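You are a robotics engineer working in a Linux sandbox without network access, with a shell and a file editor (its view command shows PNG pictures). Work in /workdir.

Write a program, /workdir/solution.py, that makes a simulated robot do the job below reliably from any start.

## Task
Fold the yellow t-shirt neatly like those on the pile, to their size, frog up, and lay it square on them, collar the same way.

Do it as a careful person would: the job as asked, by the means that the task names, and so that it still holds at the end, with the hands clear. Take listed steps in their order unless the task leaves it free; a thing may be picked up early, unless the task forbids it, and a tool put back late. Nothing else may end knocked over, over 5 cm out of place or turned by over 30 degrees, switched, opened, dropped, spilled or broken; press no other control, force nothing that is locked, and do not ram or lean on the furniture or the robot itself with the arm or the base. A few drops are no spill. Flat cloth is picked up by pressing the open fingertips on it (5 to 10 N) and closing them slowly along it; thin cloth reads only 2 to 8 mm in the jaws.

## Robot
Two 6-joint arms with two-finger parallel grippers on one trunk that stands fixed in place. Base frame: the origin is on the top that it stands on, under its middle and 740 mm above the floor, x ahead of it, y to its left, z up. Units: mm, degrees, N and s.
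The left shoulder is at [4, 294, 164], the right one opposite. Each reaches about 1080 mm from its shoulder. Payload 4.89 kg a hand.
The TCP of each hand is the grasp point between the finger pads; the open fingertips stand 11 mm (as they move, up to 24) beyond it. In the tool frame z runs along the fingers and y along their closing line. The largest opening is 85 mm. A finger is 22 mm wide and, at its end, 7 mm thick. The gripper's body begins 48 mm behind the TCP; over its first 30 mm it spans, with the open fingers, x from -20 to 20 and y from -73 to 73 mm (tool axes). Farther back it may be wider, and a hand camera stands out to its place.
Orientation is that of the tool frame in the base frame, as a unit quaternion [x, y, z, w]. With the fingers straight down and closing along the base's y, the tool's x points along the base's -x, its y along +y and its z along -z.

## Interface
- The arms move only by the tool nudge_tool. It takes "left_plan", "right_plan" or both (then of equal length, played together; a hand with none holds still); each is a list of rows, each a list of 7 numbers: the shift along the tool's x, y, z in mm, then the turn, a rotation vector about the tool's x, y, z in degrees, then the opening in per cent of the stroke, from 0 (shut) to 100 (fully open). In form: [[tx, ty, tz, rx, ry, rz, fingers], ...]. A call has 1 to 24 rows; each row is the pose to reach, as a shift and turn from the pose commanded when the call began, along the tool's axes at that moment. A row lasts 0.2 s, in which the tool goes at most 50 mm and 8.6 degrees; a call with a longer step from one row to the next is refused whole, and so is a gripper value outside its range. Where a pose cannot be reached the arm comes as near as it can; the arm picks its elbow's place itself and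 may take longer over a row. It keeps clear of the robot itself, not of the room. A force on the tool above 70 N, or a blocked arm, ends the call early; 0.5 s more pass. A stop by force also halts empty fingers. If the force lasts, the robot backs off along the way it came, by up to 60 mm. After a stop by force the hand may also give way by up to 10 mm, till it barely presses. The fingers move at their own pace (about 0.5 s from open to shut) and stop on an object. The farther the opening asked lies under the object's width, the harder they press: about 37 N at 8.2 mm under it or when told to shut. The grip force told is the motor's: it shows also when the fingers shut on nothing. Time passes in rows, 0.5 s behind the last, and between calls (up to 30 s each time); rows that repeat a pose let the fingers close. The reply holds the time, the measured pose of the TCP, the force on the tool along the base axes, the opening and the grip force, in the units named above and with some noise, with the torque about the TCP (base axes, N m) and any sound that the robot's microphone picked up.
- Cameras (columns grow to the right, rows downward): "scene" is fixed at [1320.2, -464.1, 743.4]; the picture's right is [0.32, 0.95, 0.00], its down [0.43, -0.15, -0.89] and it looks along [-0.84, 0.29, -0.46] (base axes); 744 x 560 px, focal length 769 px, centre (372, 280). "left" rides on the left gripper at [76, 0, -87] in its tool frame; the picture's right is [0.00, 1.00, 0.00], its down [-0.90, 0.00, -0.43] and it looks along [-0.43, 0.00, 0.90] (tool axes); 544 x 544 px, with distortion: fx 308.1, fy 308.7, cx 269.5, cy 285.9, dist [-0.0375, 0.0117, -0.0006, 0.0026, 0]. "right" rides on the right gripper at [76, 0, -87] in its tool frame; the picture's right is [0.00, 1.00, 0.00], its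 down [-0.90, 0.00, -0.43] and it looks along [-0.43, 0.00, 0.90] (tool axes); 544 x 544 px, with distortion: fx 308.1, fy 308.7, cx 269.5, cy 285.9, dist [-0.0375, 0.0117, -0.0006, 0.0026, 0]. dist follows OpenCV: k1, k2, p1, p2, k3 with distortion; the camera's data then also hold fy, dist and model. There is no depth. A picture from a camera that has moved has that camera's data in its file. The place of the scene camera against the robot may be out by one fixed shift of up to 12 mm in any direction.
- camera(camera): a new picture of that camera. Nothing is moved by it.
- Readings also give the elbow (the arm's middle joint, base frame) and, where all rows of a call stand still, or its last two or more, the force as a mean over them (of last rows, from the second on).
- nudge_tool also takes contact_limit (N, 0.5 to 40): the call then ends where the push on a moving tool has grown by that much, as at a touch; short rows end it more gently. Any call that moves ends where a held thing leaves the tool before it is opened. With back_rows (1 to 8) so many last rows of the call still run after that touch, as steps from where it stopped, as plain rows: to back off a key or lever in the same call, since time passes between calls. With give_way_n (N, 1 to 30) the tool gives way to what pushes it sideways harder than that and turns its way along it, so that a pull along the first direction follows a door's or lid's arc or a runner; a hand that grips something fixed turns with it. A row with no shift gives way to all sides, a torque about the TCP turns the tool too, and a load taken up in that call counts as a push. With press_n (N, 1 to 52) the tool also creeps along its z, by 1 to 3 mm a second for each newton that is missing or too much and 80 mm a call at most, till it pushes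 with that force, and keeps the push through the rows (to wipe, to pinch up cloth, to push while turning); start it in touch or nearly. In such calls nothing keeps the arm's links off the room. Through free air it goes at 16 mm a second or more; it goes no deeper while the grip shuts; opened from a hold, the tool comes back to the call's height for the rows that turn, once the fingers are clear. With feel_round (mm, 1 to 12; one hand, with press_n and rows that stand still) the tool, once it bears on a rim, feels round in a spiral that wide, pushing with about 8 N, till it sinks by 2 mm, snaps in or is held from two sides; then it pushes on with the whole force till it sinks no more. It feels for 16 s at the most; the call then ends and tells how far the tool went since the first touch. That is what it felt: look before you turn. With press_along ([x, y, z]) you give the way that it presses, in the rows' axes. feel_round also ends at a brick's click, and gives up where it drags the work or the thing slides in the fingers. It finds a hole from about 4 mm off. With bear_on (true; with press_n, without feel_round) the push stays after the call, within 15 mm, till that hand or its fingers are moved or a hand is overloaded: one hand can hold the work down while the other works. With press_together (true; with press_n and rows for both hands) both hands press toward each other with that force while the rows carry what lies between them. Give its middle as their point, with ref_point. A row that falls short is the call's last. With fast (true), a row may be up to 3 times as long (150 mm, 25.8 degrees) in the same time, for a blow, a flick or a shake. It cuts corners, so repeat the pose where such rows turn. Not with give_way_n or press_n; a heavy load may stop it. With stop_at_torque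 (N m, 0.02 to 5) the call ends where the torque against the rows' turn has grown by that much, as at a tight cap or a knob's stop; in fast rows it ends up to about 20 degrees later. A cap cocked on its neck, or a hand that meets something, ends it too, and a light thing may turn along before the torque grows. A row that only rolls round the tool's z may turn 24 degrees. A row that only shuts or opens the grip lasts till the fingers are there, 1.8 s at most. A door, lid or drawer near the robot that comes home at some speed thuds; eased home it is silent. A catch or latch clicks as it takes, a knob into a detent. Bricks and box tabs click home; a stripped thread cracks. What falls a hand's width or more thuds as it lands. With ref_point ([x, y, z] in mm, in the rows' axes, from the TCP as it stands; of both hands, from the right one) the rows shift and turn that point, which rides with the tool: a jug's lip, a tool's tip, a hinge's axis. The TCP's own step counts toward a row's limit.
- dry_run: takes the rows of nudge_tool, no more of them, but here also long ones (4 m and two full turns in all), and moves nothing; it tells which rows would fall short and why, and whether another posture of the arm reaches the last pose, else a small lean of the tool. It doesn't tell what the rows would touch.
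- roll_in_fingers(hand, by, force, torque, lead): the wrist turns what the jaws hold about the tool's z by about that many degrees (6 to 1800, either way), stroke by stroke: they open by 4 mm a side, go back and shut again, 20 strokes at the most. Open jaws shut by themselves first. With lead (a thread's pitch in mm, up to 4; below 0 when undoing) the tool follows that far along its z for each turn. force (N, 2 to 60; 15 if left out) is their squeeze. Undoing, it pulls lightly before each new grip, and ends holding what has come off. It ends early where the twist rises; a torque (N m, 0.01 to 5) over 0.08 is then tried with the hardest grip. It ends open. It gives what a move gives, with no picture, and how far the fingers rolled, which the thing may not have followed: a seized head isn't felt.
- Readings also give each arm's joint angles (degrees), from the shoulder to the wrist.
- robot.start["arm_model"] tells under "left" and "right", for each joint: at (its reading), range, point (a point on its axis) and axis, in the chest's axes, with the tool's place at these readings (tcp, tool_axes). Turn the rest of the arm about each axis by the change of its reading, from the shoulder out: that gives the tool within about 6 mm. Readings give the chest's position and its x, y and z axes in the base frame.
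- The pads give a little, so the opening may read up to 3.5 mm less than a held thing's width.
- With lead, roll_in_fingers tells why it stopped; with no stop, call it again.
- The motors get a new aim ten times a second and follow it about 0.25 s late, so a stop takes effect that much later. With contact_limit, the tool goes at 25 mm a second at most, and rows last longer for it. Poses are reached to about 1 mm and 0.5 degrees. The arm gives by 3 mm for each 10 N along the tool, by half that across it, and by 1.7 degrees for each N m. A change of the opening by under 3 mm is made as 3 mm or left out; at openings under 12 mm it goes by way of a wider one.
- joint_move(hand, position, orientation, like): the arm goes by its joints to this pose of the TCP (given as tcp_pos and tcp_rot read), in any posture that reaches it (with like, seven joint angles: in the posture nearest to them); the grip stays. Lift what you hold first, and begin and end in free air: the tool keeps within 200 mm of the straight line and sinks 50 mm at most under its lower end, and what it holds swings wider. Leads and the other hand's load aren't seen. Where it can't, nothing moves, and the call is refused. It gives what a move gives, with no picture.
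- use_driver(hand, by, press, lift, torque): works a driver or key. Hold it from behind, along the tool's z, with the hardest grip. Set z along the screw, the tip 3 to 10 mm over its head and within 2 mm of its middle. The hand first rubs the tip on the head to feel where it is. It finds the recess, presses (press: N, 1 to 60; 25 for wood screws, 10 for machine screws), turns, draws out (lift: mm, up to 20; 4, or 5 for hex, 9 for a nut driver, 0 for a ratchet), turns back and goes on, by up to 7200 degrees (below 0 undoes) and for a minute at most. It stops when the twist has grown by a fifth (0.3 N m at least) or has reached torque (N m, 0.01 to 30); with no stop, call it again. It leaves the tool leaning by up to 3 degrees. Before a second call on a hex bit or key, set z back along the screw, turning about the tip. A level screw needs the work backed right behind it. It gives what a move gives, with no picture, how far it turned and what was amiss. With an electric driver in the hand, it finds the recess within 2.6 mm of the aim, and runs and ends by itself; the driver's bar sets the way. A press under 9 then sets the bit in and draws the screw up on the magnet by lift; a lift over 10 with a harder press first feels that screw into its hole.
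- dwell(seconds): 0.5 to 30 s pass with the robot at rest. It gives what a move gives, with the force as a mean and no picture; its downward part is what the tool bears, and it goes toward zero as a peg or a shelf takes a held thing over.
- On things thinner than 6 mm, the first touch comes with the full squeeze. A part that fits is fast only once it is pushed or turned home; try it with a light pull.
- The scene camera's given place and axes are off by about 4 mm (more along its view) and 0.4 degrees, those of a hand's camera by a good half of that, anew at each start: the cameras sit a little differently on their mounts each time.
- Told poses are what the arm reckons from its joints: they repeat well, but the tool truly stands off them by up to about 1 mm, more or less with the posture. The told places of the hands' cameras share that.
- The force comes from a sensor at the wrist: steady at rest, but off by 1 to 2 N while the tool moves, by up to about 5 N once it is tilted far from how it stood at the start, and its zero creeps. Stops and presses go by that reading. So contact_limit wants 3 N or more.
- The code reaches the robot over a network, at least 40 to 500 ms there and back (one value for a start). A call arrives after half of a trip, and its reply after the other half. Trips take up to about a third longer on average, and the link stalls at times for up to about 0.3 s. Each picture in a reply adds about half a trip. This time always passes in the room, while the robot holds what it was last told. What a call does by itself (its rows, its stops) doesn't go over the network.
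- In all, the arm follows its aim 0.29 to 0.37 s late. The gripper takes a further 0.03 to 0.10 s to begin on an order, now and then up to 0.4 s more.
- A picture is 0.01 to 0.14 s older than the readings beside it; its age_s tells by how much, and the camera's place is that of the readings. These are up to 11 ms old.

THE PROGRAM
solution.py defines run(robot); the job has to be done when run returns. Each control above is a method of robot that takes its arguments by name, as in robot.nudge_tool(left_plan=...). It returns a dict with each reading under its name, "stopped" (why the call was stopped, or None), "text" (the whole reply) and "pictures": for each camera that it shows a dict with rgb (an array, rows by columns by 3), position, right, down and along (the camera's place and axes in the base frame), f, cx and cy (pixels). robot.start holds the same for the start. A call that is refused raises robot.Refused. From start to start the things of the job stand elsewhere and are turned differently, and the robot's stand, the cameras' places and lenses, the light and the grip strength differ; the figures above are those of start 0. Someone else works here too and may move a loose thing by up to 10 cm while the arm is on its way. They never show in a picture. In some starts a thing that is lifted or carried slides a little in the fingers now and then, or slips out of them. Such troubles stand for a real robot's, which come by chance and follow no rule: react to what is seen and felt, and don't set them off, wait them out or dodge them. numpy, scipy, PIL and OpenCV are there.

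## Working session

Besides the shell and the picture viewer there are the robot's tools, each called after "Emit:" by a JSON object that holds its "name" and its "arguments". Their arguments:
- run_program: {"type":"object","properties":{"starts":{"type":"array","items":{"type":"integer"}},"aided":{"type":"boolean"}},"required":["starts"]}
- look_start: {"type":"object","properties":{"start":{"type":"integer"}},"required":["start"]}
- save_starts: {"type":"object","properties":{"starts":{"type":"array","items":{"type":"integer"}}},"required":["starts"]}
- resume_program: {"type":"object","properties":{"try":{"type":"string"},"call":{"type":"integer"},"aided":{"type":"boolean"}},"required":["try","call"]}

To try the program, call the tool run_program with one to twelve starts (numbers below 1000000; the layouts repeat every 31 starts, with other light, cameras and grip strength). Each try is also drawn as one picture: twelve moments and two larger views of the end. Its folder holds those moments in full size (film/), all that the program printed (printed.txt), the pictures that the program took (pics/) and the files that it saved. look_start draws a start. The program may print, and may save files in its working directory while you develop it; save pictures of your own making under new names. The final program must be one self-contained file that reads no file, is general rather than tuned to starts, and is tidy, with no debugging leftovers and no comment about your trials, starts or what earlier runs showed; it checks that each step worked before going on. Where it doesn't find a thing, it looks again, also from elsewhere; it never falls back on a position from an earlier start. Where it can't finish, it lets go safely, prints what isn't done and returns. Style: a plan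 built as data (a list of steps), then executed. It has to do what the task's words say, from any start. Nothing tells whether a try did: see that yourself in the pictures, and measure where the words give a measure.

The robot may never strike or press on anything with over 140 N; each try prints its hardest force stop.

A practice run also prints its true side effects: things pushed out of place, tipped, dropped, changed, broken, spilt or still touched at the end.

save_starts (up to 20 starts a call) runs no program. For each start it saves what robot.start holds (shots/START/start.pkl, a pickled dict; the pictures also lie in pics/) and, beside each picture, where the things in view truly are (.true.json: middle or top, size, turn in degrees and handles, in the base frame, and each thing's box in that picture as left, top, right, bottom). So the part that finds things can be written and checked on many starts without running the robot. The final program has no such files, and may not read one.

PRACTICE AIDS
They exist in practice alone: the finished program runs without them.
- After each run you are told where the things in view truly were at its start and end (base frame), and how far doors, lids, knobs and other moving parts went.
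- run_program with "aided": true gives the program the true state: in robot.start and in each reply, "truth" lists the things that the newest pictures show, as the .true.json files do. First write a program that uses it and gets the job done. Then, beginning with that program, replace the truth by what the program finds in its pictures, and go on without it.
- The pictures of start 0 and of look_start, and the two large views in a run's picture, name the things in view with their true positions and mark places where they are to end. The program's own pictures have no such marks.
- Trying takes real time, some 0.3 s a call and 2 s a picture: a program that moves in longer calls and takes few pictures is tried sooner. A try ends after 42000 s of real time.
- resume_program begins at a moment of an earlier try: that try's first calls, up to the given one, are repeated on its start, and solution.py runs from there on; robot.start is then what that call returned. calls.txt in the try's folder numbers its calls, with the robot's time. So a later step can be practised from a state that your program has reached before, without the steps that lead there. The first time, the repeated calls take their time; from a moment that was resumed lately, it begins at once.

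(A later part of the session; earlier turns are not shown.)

View /workdir/view/a.png

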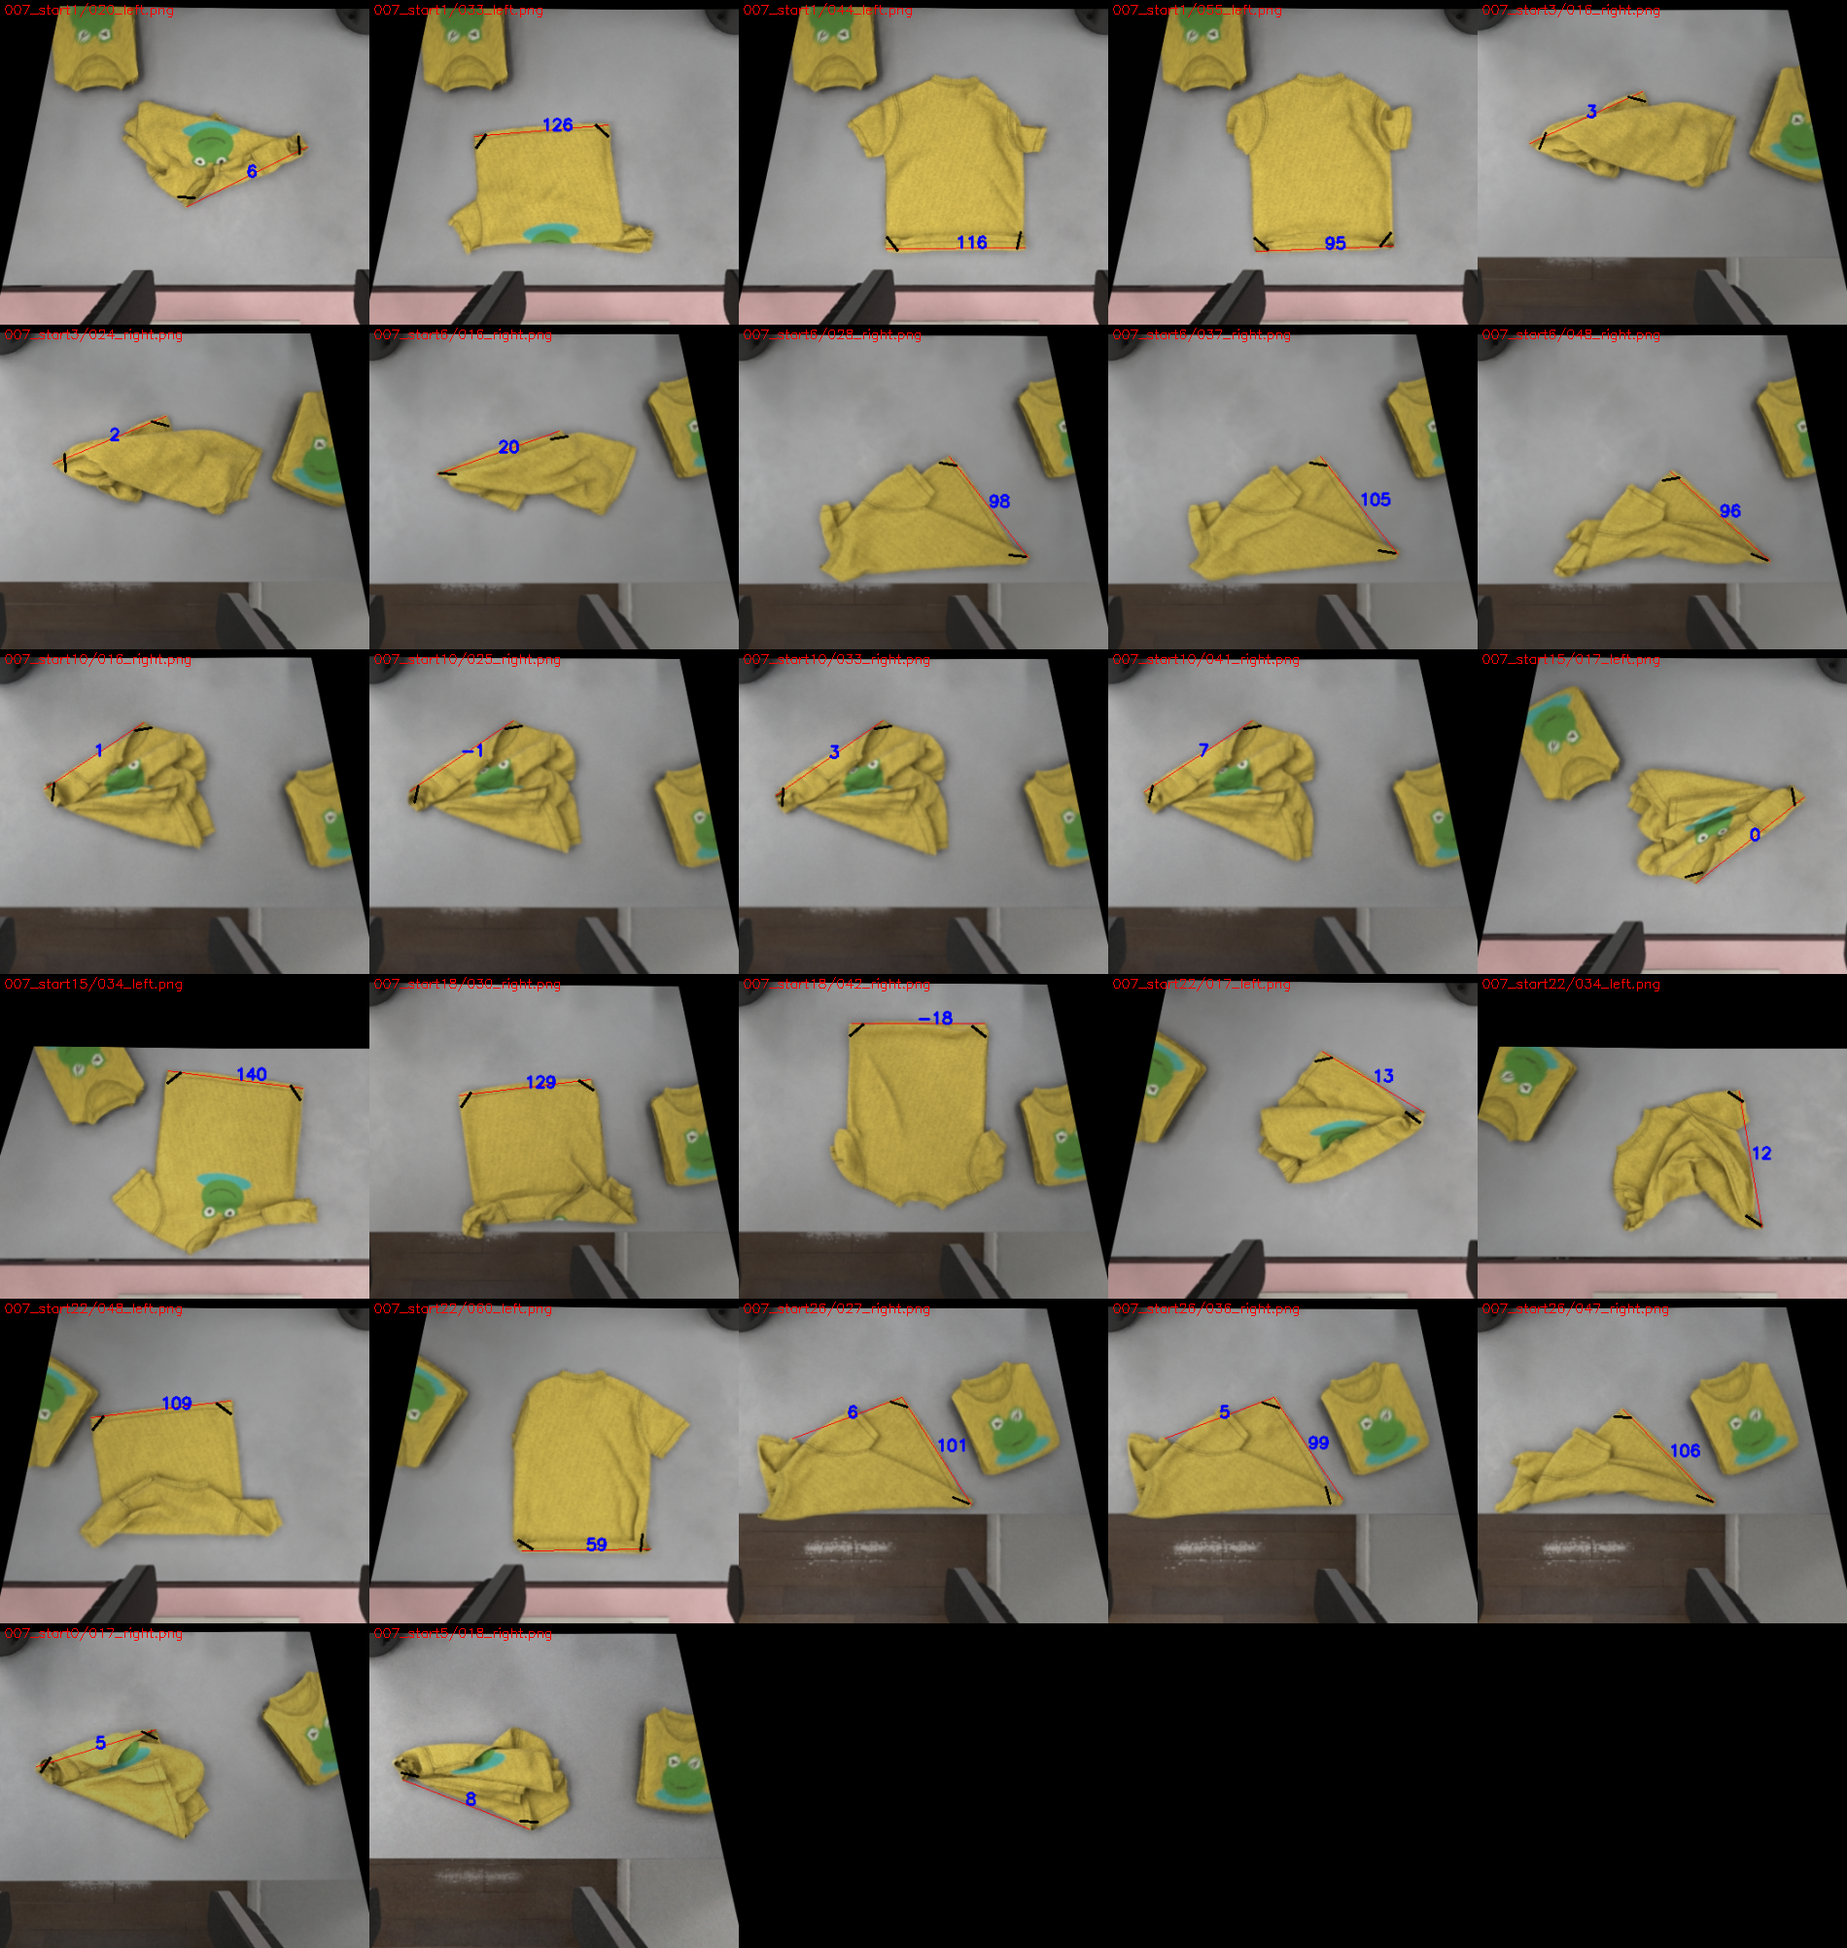

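```bash
cd /workdir && ls -la . dev && cat mk.sh && cat dev/core.py
```

```text
.:
total 80
drwxr-xr-x  8 agent agent  4096 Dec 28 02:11 .
drwxr-xr-x 22 root  root   4096 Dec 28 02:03 ..
drwxr-xr-x  2 agent agent  4096 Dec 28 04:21 dev
-rwxr-xr-x  1 agent agent    55 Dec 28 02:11 mk.sh
-rw-r--r--  1 agent agent   762 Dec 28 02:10 montage.py
drwxr-xr-x  2 agent agent  4096 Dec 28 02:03 pics
drwxr-xr-x 31 agent agent  4096 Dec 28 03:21 runs
drwxr-xr-x 35 agent agent  4096 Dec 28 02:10 shots
-rw-r--r--  1 agent agent 37728 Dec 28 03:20 solution.py
drwxr-xr-x  3 agent agent  4096 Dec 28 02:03 start0
drwxr-xr-x  2 agent agent  4096 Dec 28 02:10 view

dev:
total 104
drwxr-xr-x 2 agent agent  4096 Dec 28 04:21 .
drwxr-xr-x 8 agent agent  4096 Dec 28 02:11 ..
-rw-r--r-- 1 agent agent 12618 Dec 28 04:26 core.py
-rw-r--r-- 1 agent agent  1366 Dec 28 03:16 devwrap.py
-rw-r--r-- 1 agent agent   608 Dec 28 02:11 e1.py
-rw-r--r-- 1 agent agent  1801 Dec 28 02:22 e2.py
-rw-r--r-- 1 agent agent  2327 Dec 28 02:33 e3.py
-rw-r--r-- 1 agent agent  1913 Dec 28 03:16 fake.py
-rw-r--r-- 1 agent agent  1575 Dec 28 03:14 handle.py
-rw-r--r-- 1 agent agent 10761 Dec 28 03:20 job.py
-rw-r--r-- 1 agent agent  1482 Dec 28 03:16 keys.py
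-rw-r--r-- 1 agent agent   854 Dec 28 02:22 kin.py
-rw-r--r-- 1 agent agent   341 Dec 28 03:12 ld.py
-rw-r--r-- 1 agent agent  3370 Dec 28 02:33 lib0.py
-rw-r--r-- 1 agent agent  1784 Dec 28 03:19 r1.py
-rw-r--r-- 1 agent agent   803 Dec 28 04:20 seq.py
-rw-r--r-- 1 agent agent   812 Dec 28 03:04 vis0.py
-rw-r--r-- 1 agent agent 10612 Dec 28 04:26 vision.py
-rw-r--r-- 1 agent agent   491 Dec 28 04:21 zoom.py
#!/bin/bash
cd /workdir/dev; cat "$@" > ../solution.py
import itertools
from dataclasses import dataclass, replace

import cv2
import numpy as np
from scipy import ndimage, optimize
from scipy.spatial.transform import Rotation

HANDS = ("left", "right")
SIDE = {"left": 1.0, "right": -1.0}
DOWN = np.diag([-1.0, 1.0, -1.0])
UP = np.array([0.0, 0.0, 1.0])
TIP = 24.0            # shut fingertips beyond the TCP
STROKE = 85.0
FINGER = 7.0          # a fingertip's thickness
OPENING = 32.0        # a pinch starts from this opening
WALL = 550.0          # the arms stay over their own table
ROW_MM, ROW_DEG, CALL_ROWS = 48.0, 8.0, 24


class Setback(Exception):
    """A move did not go as planned."""


# ---------------------------------------------------------------- geometry

def unit(v):
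    v = np.asarray(v, float)
    return v / max(np.linalg.norm(v), 1e-9)


def heading(v):
    return float(np.degrees(np.arctan2(v[1], v[0])))


def direction(angle):
    return np.array([np.cos(np.radians(angle)), np.sin(np.radians(angle))])


def across(v):
    return np.array([-v[1], v[0]])


def wrap(angle, period=360.0):
    return (angle + period / 2) % period - period / 2


def at(xy, z):
    return np.array([xy[0], xy[1], z], float)


def tool_axes(yaw, lean):
    """Tool frames for a yaw and for leans (degrees that the wrist leans along x and y)."""
    lean = np.atleast_2d(lean)
    tilt = Rotation.from_rotvec(np.c_[-lean[:, 1], lean[:, 0], np.zeros(len(lean))], degrees=True)
    return (tilt * Rotation.from_euler("z", yaw, degrees=True)).as_matrix() @ DOWN


def yaw_and_lean(axes):
    back = -axes[:, 2]
    lean = unit(back[:2]) * np.degrees(np.arccos(np.clip(back[2], -1, 1)))
    level = DOWN @ tool_axes(0.0, lean)[0].T @ axes
    return heading(-level[:2, 0]), lean


# ---------------------------------------------------------------- arm model

TOOL_BALLS = np.array([[0, 0, -185, 48], [0, 0, -130, 46], [0, 0, -75, 40], [0, 42, -50, 24],
                       [0, -42, -50, 24], [82, 0, -110, 34], [-38, 0, -85, 28]], float)
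RADII = np.r_[80, 66, 56, 56, 56, 64, 64, 45, 45, 58, 55, 55, TOOL_BALLS[:, 3]]
ELBOW, WRIST, HAND = 6, 9, 12
MAST = np.array([[25, 0, 65, 55]] + [[-0.24 * z + 12, 0, z, 24] for z in range(130, 900, 50)], float)


def gaps(a, radii_a, b, radii_b):
    """Least gap between two sets of balls, for each pose of the first."""
    apart = np.linalg.norm(a[:, :, None] - b, axis=-1)
    return (apart - radii_a[:, None] - radii_b).min(axis=(1, 2))


def arm_balls(hand, tip, axes):
    """Balls that cover the arm in these tool poses, and its room (mm) to each of its limits."""
    s = SIDE[hand]
    base = np.array([60.0, 420.0 * s, 164.0])
    z = axes[:, :, 2]
    tcp = tip - TIP * z
    hub = tcp - 242 * z - base
    radius = np.hypot(hub[:, 0], hub[:, 1])
    turn = np.arctan2(hub[:, 1], hub[:, 0]) + s * np.arcsin(134 / np.maximum(radius, 135))
    out = np.c_[np.cos(turn), np.sin(turn), np.zeros(len(turn))]
    inward = -s * np.cross(UP, out)
    link = -s * np.cross(z, inward)
    link /= np.linalg.norm(link, axis=1, keepdims=True)
    wrist = hub - 100 * link
    far, high = (wrist * out).sum(1), wrist[:, 2]
    span = np.hypot(far, high)
    bend = np.arccos(np.clip((span ** 2 - 425 ** 2 - 392 ** 2) / (2 * 425 * 392), -1, 1))
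    rise = np.arctan2(far, high) - np.arctan2(392 * np.sin(bend), 425 + 392 * np.cos(bend))
    roll = np.degrees(np.arctan2((np.cross(link, -axes[:, :, 0]) * z).sum(1), -(link * axes[:, :, 0]).sum(1)))
    upper = 425 * (np.sin(rise)[:, None] * out + np.cos(rise)[:, None] * UP)
    elbow = upper + 7 * inward
    knuckle = wrist - 127 * inward
    links = [0 * upper - 100 * UP] + [138 * inward + upper * t for t in np.linspace(0, 1, 5)]
    links += [elbow + (knuckle - elbow) * t for t in np.linspace(0, 1, 4)] + [wrist, hub]
    balls = np.concatenate([np.stack(links, 1) + base,
                            tcp[:, None] + TOOL_BALLS[:, :3] @ axes.transpose(0, 2, 1)], 1)
    wide = np.abs(balls[:, :, 1])
    room = np.stack([
        805 - span, span - 125, radius - 190, 165 - np.abs(roll),
        WALL - 72 - wide[:, [ELBOW, WRIST]].max(1),
        (WALL - wide[:, WRIST + 1:] - RADII[WRIST + 1:]).min(1),
        (balls[:, WRIST:, 2] - RADII[WRIST:]).min(1) + 10,
        gaps(balls[:, 1:], RADII[1:], MAST[:, :3], MAST[:, 3]) - 10,
        gaps(balls[:, HAND:], RADII[HAND:], balls[:, None, :6], RADII[:6]) - 5], 1)
    return balls, room


def crowding(room, comfort=12.0):
    return (np.maximum(comfort - room, 0) ** 2).sum(-1)


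# ---------------------------------------------------------------- motion

@dataclass
class Way:
    """A waypoint of one hand: fingertip place, yaw, opening (mm), lean, and how far the lean may differ."""
    tip: np.ndarray
    yaw: float
    opening: float
    lean: tuple = (0.0, 0.0)
    slack: float = 45.0
    level: bool = False       # keep both fingertips at one height
    speed: float = ROW_MM

    def vector(self):
        return np.r_[self.tip, self.yaw, self.opening, self.lean]

    def leans(self):
        if self.level:
            return self.lean + np.arange(-(self.slack // 5), self.slack // 5 + 1)[:, None] * 5 * direction(self.yaw)
        steps = np.arange(-(self.slack // 7), self.slack // 7 + 1) * 7
        grid = np.stack(np.meshgrid(steps, steps), -1).reshape(-1, 2)
        grid = self.lean + grid[np.hypot(*grid.T) <= self.slack]
        return grid[np.hypot(*grid.T) <= max(58, np.hypot(*self.lean) + 1)]


def refine(paths):
    """Cuts the hands' paths into short parts; returns the nodes and where the given waypoints lie among them."""
    nodes = {hand: [path[0]] for hand, path in paths.items()}
    marks = [0]
    for k in range(1, len(paths["left"])):
        steps = [np.abs(path[k].vector() - path[k - 1].vector()) for path in paths.values()]
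        parts = 1 + int(max(max(np.linalg.norm(step[:3]) / 90, step[3] / 28) for step in steps))
        for hand, path in paths.items():
            a, b = path[k - 1], path[k]
            for t in np.arange(1, parts) / parts:
                v = a.vector() + t * (b.vector() - a.vector())
                free = 45.0 if v[2] > 110 and max(a.slack, b.slack) > 0 else max(a.slack, b.slack)
                nodes[hand].append(Way(v[:3], v[3], v[4], v[5:], free, speed=b.speed))
            nodes[hand].append(b)
        marks.append(marks[-1] + parts)
    return nodes, marks


def choose_leans(nodes):
    """Leans the tools along their paths so that both arms keep clear; returns the poses, the least room and the cost."""
    options = {}
    for hand, ways in nodes.items():
        options[hand] = []
        for k, way in enumerate(ways):
            leans = way.leans() if k else np.array([way.lean])
            balls, room = arm_balls(hand, way.tip, tool_axes(way.yaw, leans))
            options[hand].append((leans, balls, room, crowding(room) + 0.05 * ((leans - way.lean) ** 2).sum(1)))
    chosen, least, costs = {}, {}, {}
    for hand, other in (HANDS, HANDS[::-1]) * 2:
        total, links, rooms = np.zeros(1), [], []
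        for k, (leans, balls, room, cost) in enumerate(options[hand]):
            room = room.min(1)
            if other in chosen:
                between = gaps(balls[:, ELBOW:], RADII[ELBOW:], options[other][k][1][chosen[other][k], 1:], RADII[1:]) - 10
                cost, room = cost + crowding(between[:, None]), np.minimum(room, between)
            step = total[:, None] + 0.1 * ((options[hand][max(k - 1, 0)][0][:, None] - leans) ** 2).sum(-1)
            links.append(step.argmin(0))
            rooms.append(room)
            total = step.min(0) + cost
        picks, costs[hand] = [int(total.argmin())], total.min()
        for link in links[:0:-1]:
            picks.append(int(link[picks[-1]]))
        chosen[hand] = picks[::-1]
        left_over = np.array([room[i] for room, i in zip(rooms, chosen[hand])])
        least[hand] = left_over[-1] if left_over[0] < 0 and (np.diff(np.minimum(left_over, 0)) >= 0).all() else left_over[1:].min()
    poses = {hand: np.array([replace(way, lean=option[0][i]).vector()
                             for way, option, i in zip(nodes[hand], options[hand], chosen[hand])]) for hand in HANDS}
    return poses, min(least.values()), sum(costs.values())


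class Arms:
    """Moves both hands through waypoints given in the base frame."""

    def __init__(self, robot):
        self.robot = robot
        self.reading = robot.start
        self.pose = {}
        for hand in HANDS:
            self.pose[hand] = Way(np.zeros(3), 0.0, 0.0 if self.reading[hand + "_finger_force"] > 5 else self.width(hand))
            self.follow(hand, True)

    def width(self, hand):
        return float(self.reading[hand + "_gripper_width"])

    def force(self, hand):
        return np.array(self.reading[hand + "_force"])

    def holds(self, hand):
        return self.width(hand) > 0.8

    def follow(self, hand, turned):
        """Brings the commanded pose, which the rows count from, in line with the reading."""
        way = self.pose[hand]
        axes = Rotation.from_quat(self.reading[hand + "_tcp_rot"]).as_matrix()
        yaw, lean = yaw_and_lean(axes)
        if turned or max(abs(wrap(yaw - way.yaw)), *np.abs(lean - way.lean)) > 2:
            way = replace(way, yaw=way.yaw + wrap(yaw - way.yaw), lean=lean)
        z = tool_axes(way.yaw, way.lean)[0][:, 2]
        push = -self.force(hand) @ z
        tip = np.array(self.reading[hand + "_tcp_pos"]) + z * (TIP + (0.3 * push if push > 3 else 0))
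        self.pose[hand] = replace(way, tip=tip)

    def plan(self, paths, upto=None):
        """Rows (pose vectors) for each hand up to a waypoint, the arms' least room, and how awkward the paths are."""
        count = len(next(iter(paths.values())))
        full = {}
        for hand in HANDS:
            here = replace(self.pose[hand], slack=0.0, level=False, speed=ROW_MM)
            full[hand] = [here] + list(paths.get(hand, [here] * count))
        nodes, marks = refine(full)
        poses, room, cost = choose_leans(nodes)
        effort = np.zeros(marks[-1])
        for hand in paths:
            change = np.diff(poses[hand], axis=0)
            turn = np.linalg.norm(change[:, [3, 5, 6]], axis=1)
            shift = np.linalg.norm(change[:, :3], axis=1) + TIP * np.radians(np.hypot(*change[:, 5:].T))
            effort = np.maximum.reduce([effort, turn / (ROW_DEG - 0.5), np.abs(change[:, 4]) / 40,
                                        shift / [way.speed for way in nodes[hand][1:]]])
        clock = np.r_[0, np.cumsum(effort + 1e-3)]
        times = np.concatenate([np.linspace(clock[a], clock[b], int(clock[b] - clock[a]) + 2)[1:]
                                for a, b in zip(marks, marks[1:][:upto])])
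        rows = {hand: np.stack([np.interp(times, clock, column) for column in poses[hand].T], 1) for hand in paths}
        return rows, room, cost + 10 * len(times)

    def send(self, rows, **options):
        """Plays rows; returns why they were stopped, if they were."""
        count = len(next(iter(rows.values())))
        for part in np.array_split(np.arange(count), -(-count // CALL_ROWS)):
            plans = {}
            for hand, poses in rows.items():
                way, poses = self.pose[hand], poses[part]
                start = tool_axes(way.yaw, way.lean)[0]
                axes = np.concatenate([tool_axes(v[3], v[5:]) for v in poses])
                shifts = (poses[:, :3] - TIP * axes[:, :, 2] - way.tip + TIP * start[:, 2]) @ start
                turns = Rotation.from_matrix(start.T @ axes).as_rotvec(degrees=True)
                plans[hand + "_plan"] = np.c_[shifts, turns, np.clip(poses[:, 4] / STROKE * 100, 0, 100)].tolist()
            self.reading = self.robot.nudge_tool(**plans, **options)
            stopped = self.reading["stopped"]
            for hand, poses in rows.items():
                v = poses[part[-1]]
                shut = stopped and self.pose[hand].opening == 0 and self.width(hand) < 15
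                self.pose[hand] = Way(v[:3], v[3], 0.0 if shut else v[4], v[5:])
                self.follow(hand, bool(stopped))
            if stopped:
                return stopped
        return None

    def move(self, paths, upto=None, **options):
        rows, room, _ = self.plan(paths, upto)
        if room < -12:
            raise Setback("the arms have no room for a move")
        stopped = self.send(rows, **options)
        if stopped and not ("contact_limit" in options and "as was asked" in stopped):
            raise Setback(stopped)
        return stopped

    def picture(self, camera):
        return self.robot.camera(camera=camera)["pictures"][camera]
```

```bash
cd /workdir && cat dev/vision.py
```

```text
# ---------------------------------------------------------------- vision

PX = 2.0
ORIGIN = np.array([-20.0, -540.0])
GRID = ORIGIN + PX * np.stack(np.meshgrid(np.arange(410), np.arange(540), indexing="ij"), -1)


def sample(image, points, outside=0.0):
    return ndimage.map_coordinates(image.astype(np.float32), np.moveaxis((points - ORIGIN) / PX, -1, 0),
                                   order=1, cval=outside)


def paint(polygon):
    mask = np.zeros(GRID.shape[:2], np.uint8)
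    cv2.fillPoly(mask, [np.round((polygon - ORIGIN) / PX)[:, ::-1].astype(np.int32)], 1)
    return mask > 0


def grow(mask, mm):
    return cv2.distanceTransform((~mask).astype(np.uint8), cv2.DIST_L2, 5) <= mm / PX


def pieces(mask, least):
    """The connected parts of a mask that cover at least so many square millimetres, largest first."""
    labels, _ = ndimage.label(mask)
    areas = np.bincount(labels.ravel())[1:] * PX ** 2
    return [labels == i + 1 for i in np.argsort(-areas) if areas[i] >= least]


class TopView:
    """A hand camera's picture laid out on a level plane, with the colours taken relative to the table's."""

    def __init__(self, picture, height):
        self.picture, self.eye, self.height = picture, np.array(picture["position"], float), height
        rgb, self.seen = self.pixels(GRID)
        middle = rgb[self.seen & (np.abs(GRID[..., 0] - 330) < 200) & (np.abs(GRID[..., 1]) < 480)]
        blueness = middle[:, 2] / middle.sum(1)
        self.colour = rgb / np.median(middle[blueness > np.percentile(blueness, 85) - 0.04], axis=0)
        red, green, blue = cv2.GaussianBlur(self.colour, (0, 0), 0.7).transpose(2, 0, 1)
        yellow = (blue < 0.7 * green) & (green > 0.76 * red) & (green - blue > 0.14)
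        self.frog = self.seen & (green > 1.2 * red) & (green > 1.25 * blue) & (green > 0.3)
        water = grow(self.frog, 30) & (green > 1.2 * red)
        cloth = self.seen & (yellow | self.frog | water) & (GRID[..., 0] > 10) & (np.abs(GRID[..., 1]) < 530)
        self.cloth = ndimage.binary_fill_holes(ndimage.binary_closing(ndimage.binary_opening(cloth), iterations=2))

    def pixels(self, points):
        """The colours at a grid of places on the plane, and which of them the picture shows."""
        camera = self.picture
        rays = np.dstack([points, np.full(points.shape[:2], self.height)]) - self.eye
        depth = np.maximum(rays @ camera["along"], 1.0)
        u, v = rays @ camera["right"] / depth, rays @ camera["down"] / depth
        k1, k2, p1, p2, k3 = camera.get("dist", np.zeros(5))
        r = np.minimum(u * u + v * v, 2)
        gain = 1 + r * (k1 + r * (k2 + r * k3))
        column = camera["f"] * (u * gain + 2 * p1 * u * v + p2 * (r + 2 * u * u)) + camera["cx"]
        row = camera.get("fy", camera["f"]) * (v * gain + p1 * (r + 2 * v * v) + 2 * p2 * u * v) + camera["cy"]
        image = np.asarray(camera["rgb"], np.float32)
        fingers = (v > 0.55) | (v > 0.125) & (np.abs(u) > 0.3) & (np.abs(u) < 0.3 + 1.6 * v)
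        seen = (r < 2) & (row > 1) & (column > 1) & (column < image.shape[1] - 2) & ~fingers
        return cv2.remap(image, column.astype(np.float32), row.astype(np.float32), cv2.INTER_LINEAR) + 1, seen

    def shifted(self, points, height):
        """Where points that stand at another height show in this view."""
        return self.eye[:2] + (points - self.eye[:2]) * (self.eye[2] - self.height) / (self.eye[2] - height)

    def placed(self, points, height):
        """Where points of this view are if they stand at another height."""
        return self.eye[:2] + (points - self.eye[:2]) * (self.eye[2] - height) / (self.eye[2] - self.height)

    def shows_all_of(self, mask):
        return bool(self.seen[grow(mask, 5)].all())

    def far_edge(self):
        """How far ahead the bare table reaches."""
        bare = self.seen & ~grow(self.cloth, 25) & (np.abs(GRID[..., 1]) < 440)
        shade = np.log(cv2.GaussianBlur(self.colour, (0, 0), 1.0) + 0.02)
        step = np.abs(shade[6:] - shade[:-6]).max(-1) > 0.13
        both = bare[6:] & bare[:-6]
        edge = ((step & both).sum(1) > 0.75 * both.sum(1)) & (both.sum(1) > 25) & (GRID[3:-3, 0, 0] > 420)
        return float(GRID[3:-3, 0, 0][edge][0]) + 5 if edge.any() else float(GRID[bare][:, 0].max())


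@dataclass
class Box:
    """A rectangle: its middle, the heading of its collar end, and its size along and across that."""
    middle: np.ndarray
    angle: float
    length: float
    width: float
    height: float = 0.0

    def point(self, along, aside=0.0):
        axis = direction(self.angle)
        return self.middle + np.multiply.outer(along, axis) + np.multiply.outer(aside, across(axis))

    def local(self, points):
        axis = direction(self.angle)
        return (points - self.middle) @ np.stack([axis, across(axis)], 1)

    def corners(self, margin=0.0):
        return self.point(np.array([1, 1, -1, -1]) * (self.length / 2 + margin),
                          np.array([1, -1, -1, 1]) * (self.width / 2 + margin))

    def distance(self, points):
        over = np.abs(self.local(points)) - [self.length / 2, self.width / 2]
        return np.linalg.norm(np.maximum(over, 0), axis=-1) + np.minimum(over.max(-1), 0)


def outline(mask):
    contours, _ = cv2.findContours(mask.astype(np.uint8), cv2.RETR_EXTERNAL, cv2.CHAIN_APPROX_NONE)
    return ORIGIN + PX * max(contours, key=len)[:, 0, ::-1]


def fit_box(view, mask, toward, height):
    """The rectangle of a folded shirt whose top is at this height, with its collar end roughly toward a heading."""
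    rim = view.placed(outline(mask), height)
    eye = view.eye[:2]

    def sides(angle):
        normals = np.array([direction(angle + 90 * k) for k in range(4)])
        reach = rim @ normals.T
        return normals, reach, np.percentile(reach, 92, axis=0)

    def misfit(angle):
        _, reach, ends = sides(angle)
        return np.minimum(np.abs(reach - ends).min(1), 8).mean()

    angle = min(np.arange(toward - 44, toward + 45), key=misfit)
    normals, _, ends = sides(angle)
    beyond = np.maximum(normals @ eye - ends, 0)
    ends = ends + PX / 2 - beyond * height / (view.eye[2] - height)
    middle = normals[0] * (ends[0] - ends[2]) / 2 + normals[1] * (ends[1] - ends[3]) / 2
    return Box(middle, float(wrap(angle)), ends[0] + ends[2], ends[1] + ends[3], height)


def frog_middle(view, mask):
    frogs = pieces(view.frog & mask, 1500)
    return GRID[frogs[0]].mean(0) if frogs else None


def find_pile(view, height):
    """The squarest piece of cloth that shows a frog."""
    found = []
    for mask in pieces(view.cloth, 20000):
        frog = frog_middle(view, mask)
        if frog is not None and view.shows_all_of(mask):
            box = fit_box(view, mask, heading(GRID[mask].mean(0) - frog), height)
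            found.append((np.abs(box.distance(view.placed(outline(mask), height))).mean(), box, view.placed(frog, height)))
    found = sorted((entry for entry in found if entry[0] < 8), key=lambda entry: entry[0])
    return found[0][1:] if found else None


def depth_map(mask):
    """How far each place lies inside a mask (mm; below zero outside)."""
    return PX * (ndimage.distance_transform_edt(mask) - ndimage.distance_transform_edt(~mask))


def tip_grip(mask, tip):
    """The spot nearest to a tip of the cloth where both fingers find cloth, and the heading of their closing line."""
    points, inside = GRID[mask], depth_map(mask)
    pointing = heading(tip - points[np.linalg.norm(points - tip, axis=1) < 60].mean(0))
    depth, shift, turn = (part.ravel() for part in np.meshgrid(np.arange(16, 60, 2), np.arange(-12, 13, 2), [90, 65, 115, 0]))
    spots = tip - np.outer(depth, direction(pointing)) + np.outer(shift, direction(pointing + 90))
    half = (OPENING + FINGER) / 2 * direction(pointing + turn).T
    footing = np.minimum(sample(inside, spots + half), sample(inside, spots - half))
    best = (np.hypot(depth, shift) + np.abs(turn - 90) / 8 + 10 * np.maximum(4.5 - footing, 0)).argmin()
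    return spots[best], pointing + turn[best]


def stitching(view, edge):
    """How clearly a dark line runs along a piece of the outline, a hem's width inside it."""
    dips = []
    for part in np.array_split(edge[8:-8], 7):
        along = np.linalg.svd(part - part.mean(0))[2][0]
        along *= np.sign(along @ (part[-1] - part[0]))
        strip = part.mean(0) + np.arange(-18, 19)[:, None, None] * along + np.arange(0, 24)[:, None] * across(along)
        shade = np.log(view.pixels(strip)[0][..., :2].mean(axis=(0, 2)))
        dips.append((np.minimum(shade[:-8], shade[8:]) - shade[4:-4])[4:].max())
    return float(np.median(dips))


def find_hem(view, mask):
    """The two ends of a straight, stitched edge of a hem's length; the cloth lies to the left of their line."""
    rim = outline(mask)
    count = len(rim)
    back, ahead = (np.roll(rim, k, 0) - rim for k in (10, -10))
    bend = wrap(np.degrees(np.arctan2(ahead[:, 1], ahead[:, 0]) - np.arctan2(-back[:, 1], -back[:, 0])))
    corners = np.flatnonzero((bend > 40) & (bend + np.arange(count) * 1e-6 == ndimage.maximum_filter1d(
        bend + np.arange(count) * 1e-6, 21, mode="wrap")))
    found = []
    for i, j in itertools.permutations(corners, 2):
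        edge, chord = np.roll(rim, -i, 0)[:(j - i) % count + 1], rim[j] - rim[i]
        if 255 < np.linalg.norm(chord) < 330 and np.abs((edge - rim[i]) @ across(unit(chord))).max() < 22:
            found.append((stitching(view, edge), rim[i], rim[j]))
    return sorted(found, key=lambda entry: -entry[0])


def farthest_pair(mask):
    rim = outline(mask)
    i, j = np.unravel_index(np.linalg.norm(rim[:, None] - rim, axis=-1).argmax(), (len(rim), len(rim)))
    return rim[i], rim[j]


def find_body(mask):
    """The shirt's body, from two square corners at the ends of a straight hem; None where they do not show."""
    rim = outline(mask)
    off_rim = np.abs(depth_map(mask))
    steps = np.linspace(0, 1, 16)[:, None]
    found = []
    for angle in range(0, 360, 4):
        a, b = (rim[(rim @ direction(angle + turn)).argmax()] for turn in (135, -135))
        width, axis = np.linalg.norm(a - b), across(unit(b - a))
        if 240 < width < 330:
            probes = np.concatenate([a + steps * (b - a), a + steps * 150 * axis, b + steps * 150 * axis])
            length = ((rim - a) @ axis).max()
            found.append((sample(off_rim, probes, 30).mean(), Box((a + b + axis * length) / 2, heading(axis), length, width)))
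    found = sorted((entry for entry in found if entry[0] < 11), key=lambda entry: entry[0])
    return found[0][1] if found else None
```

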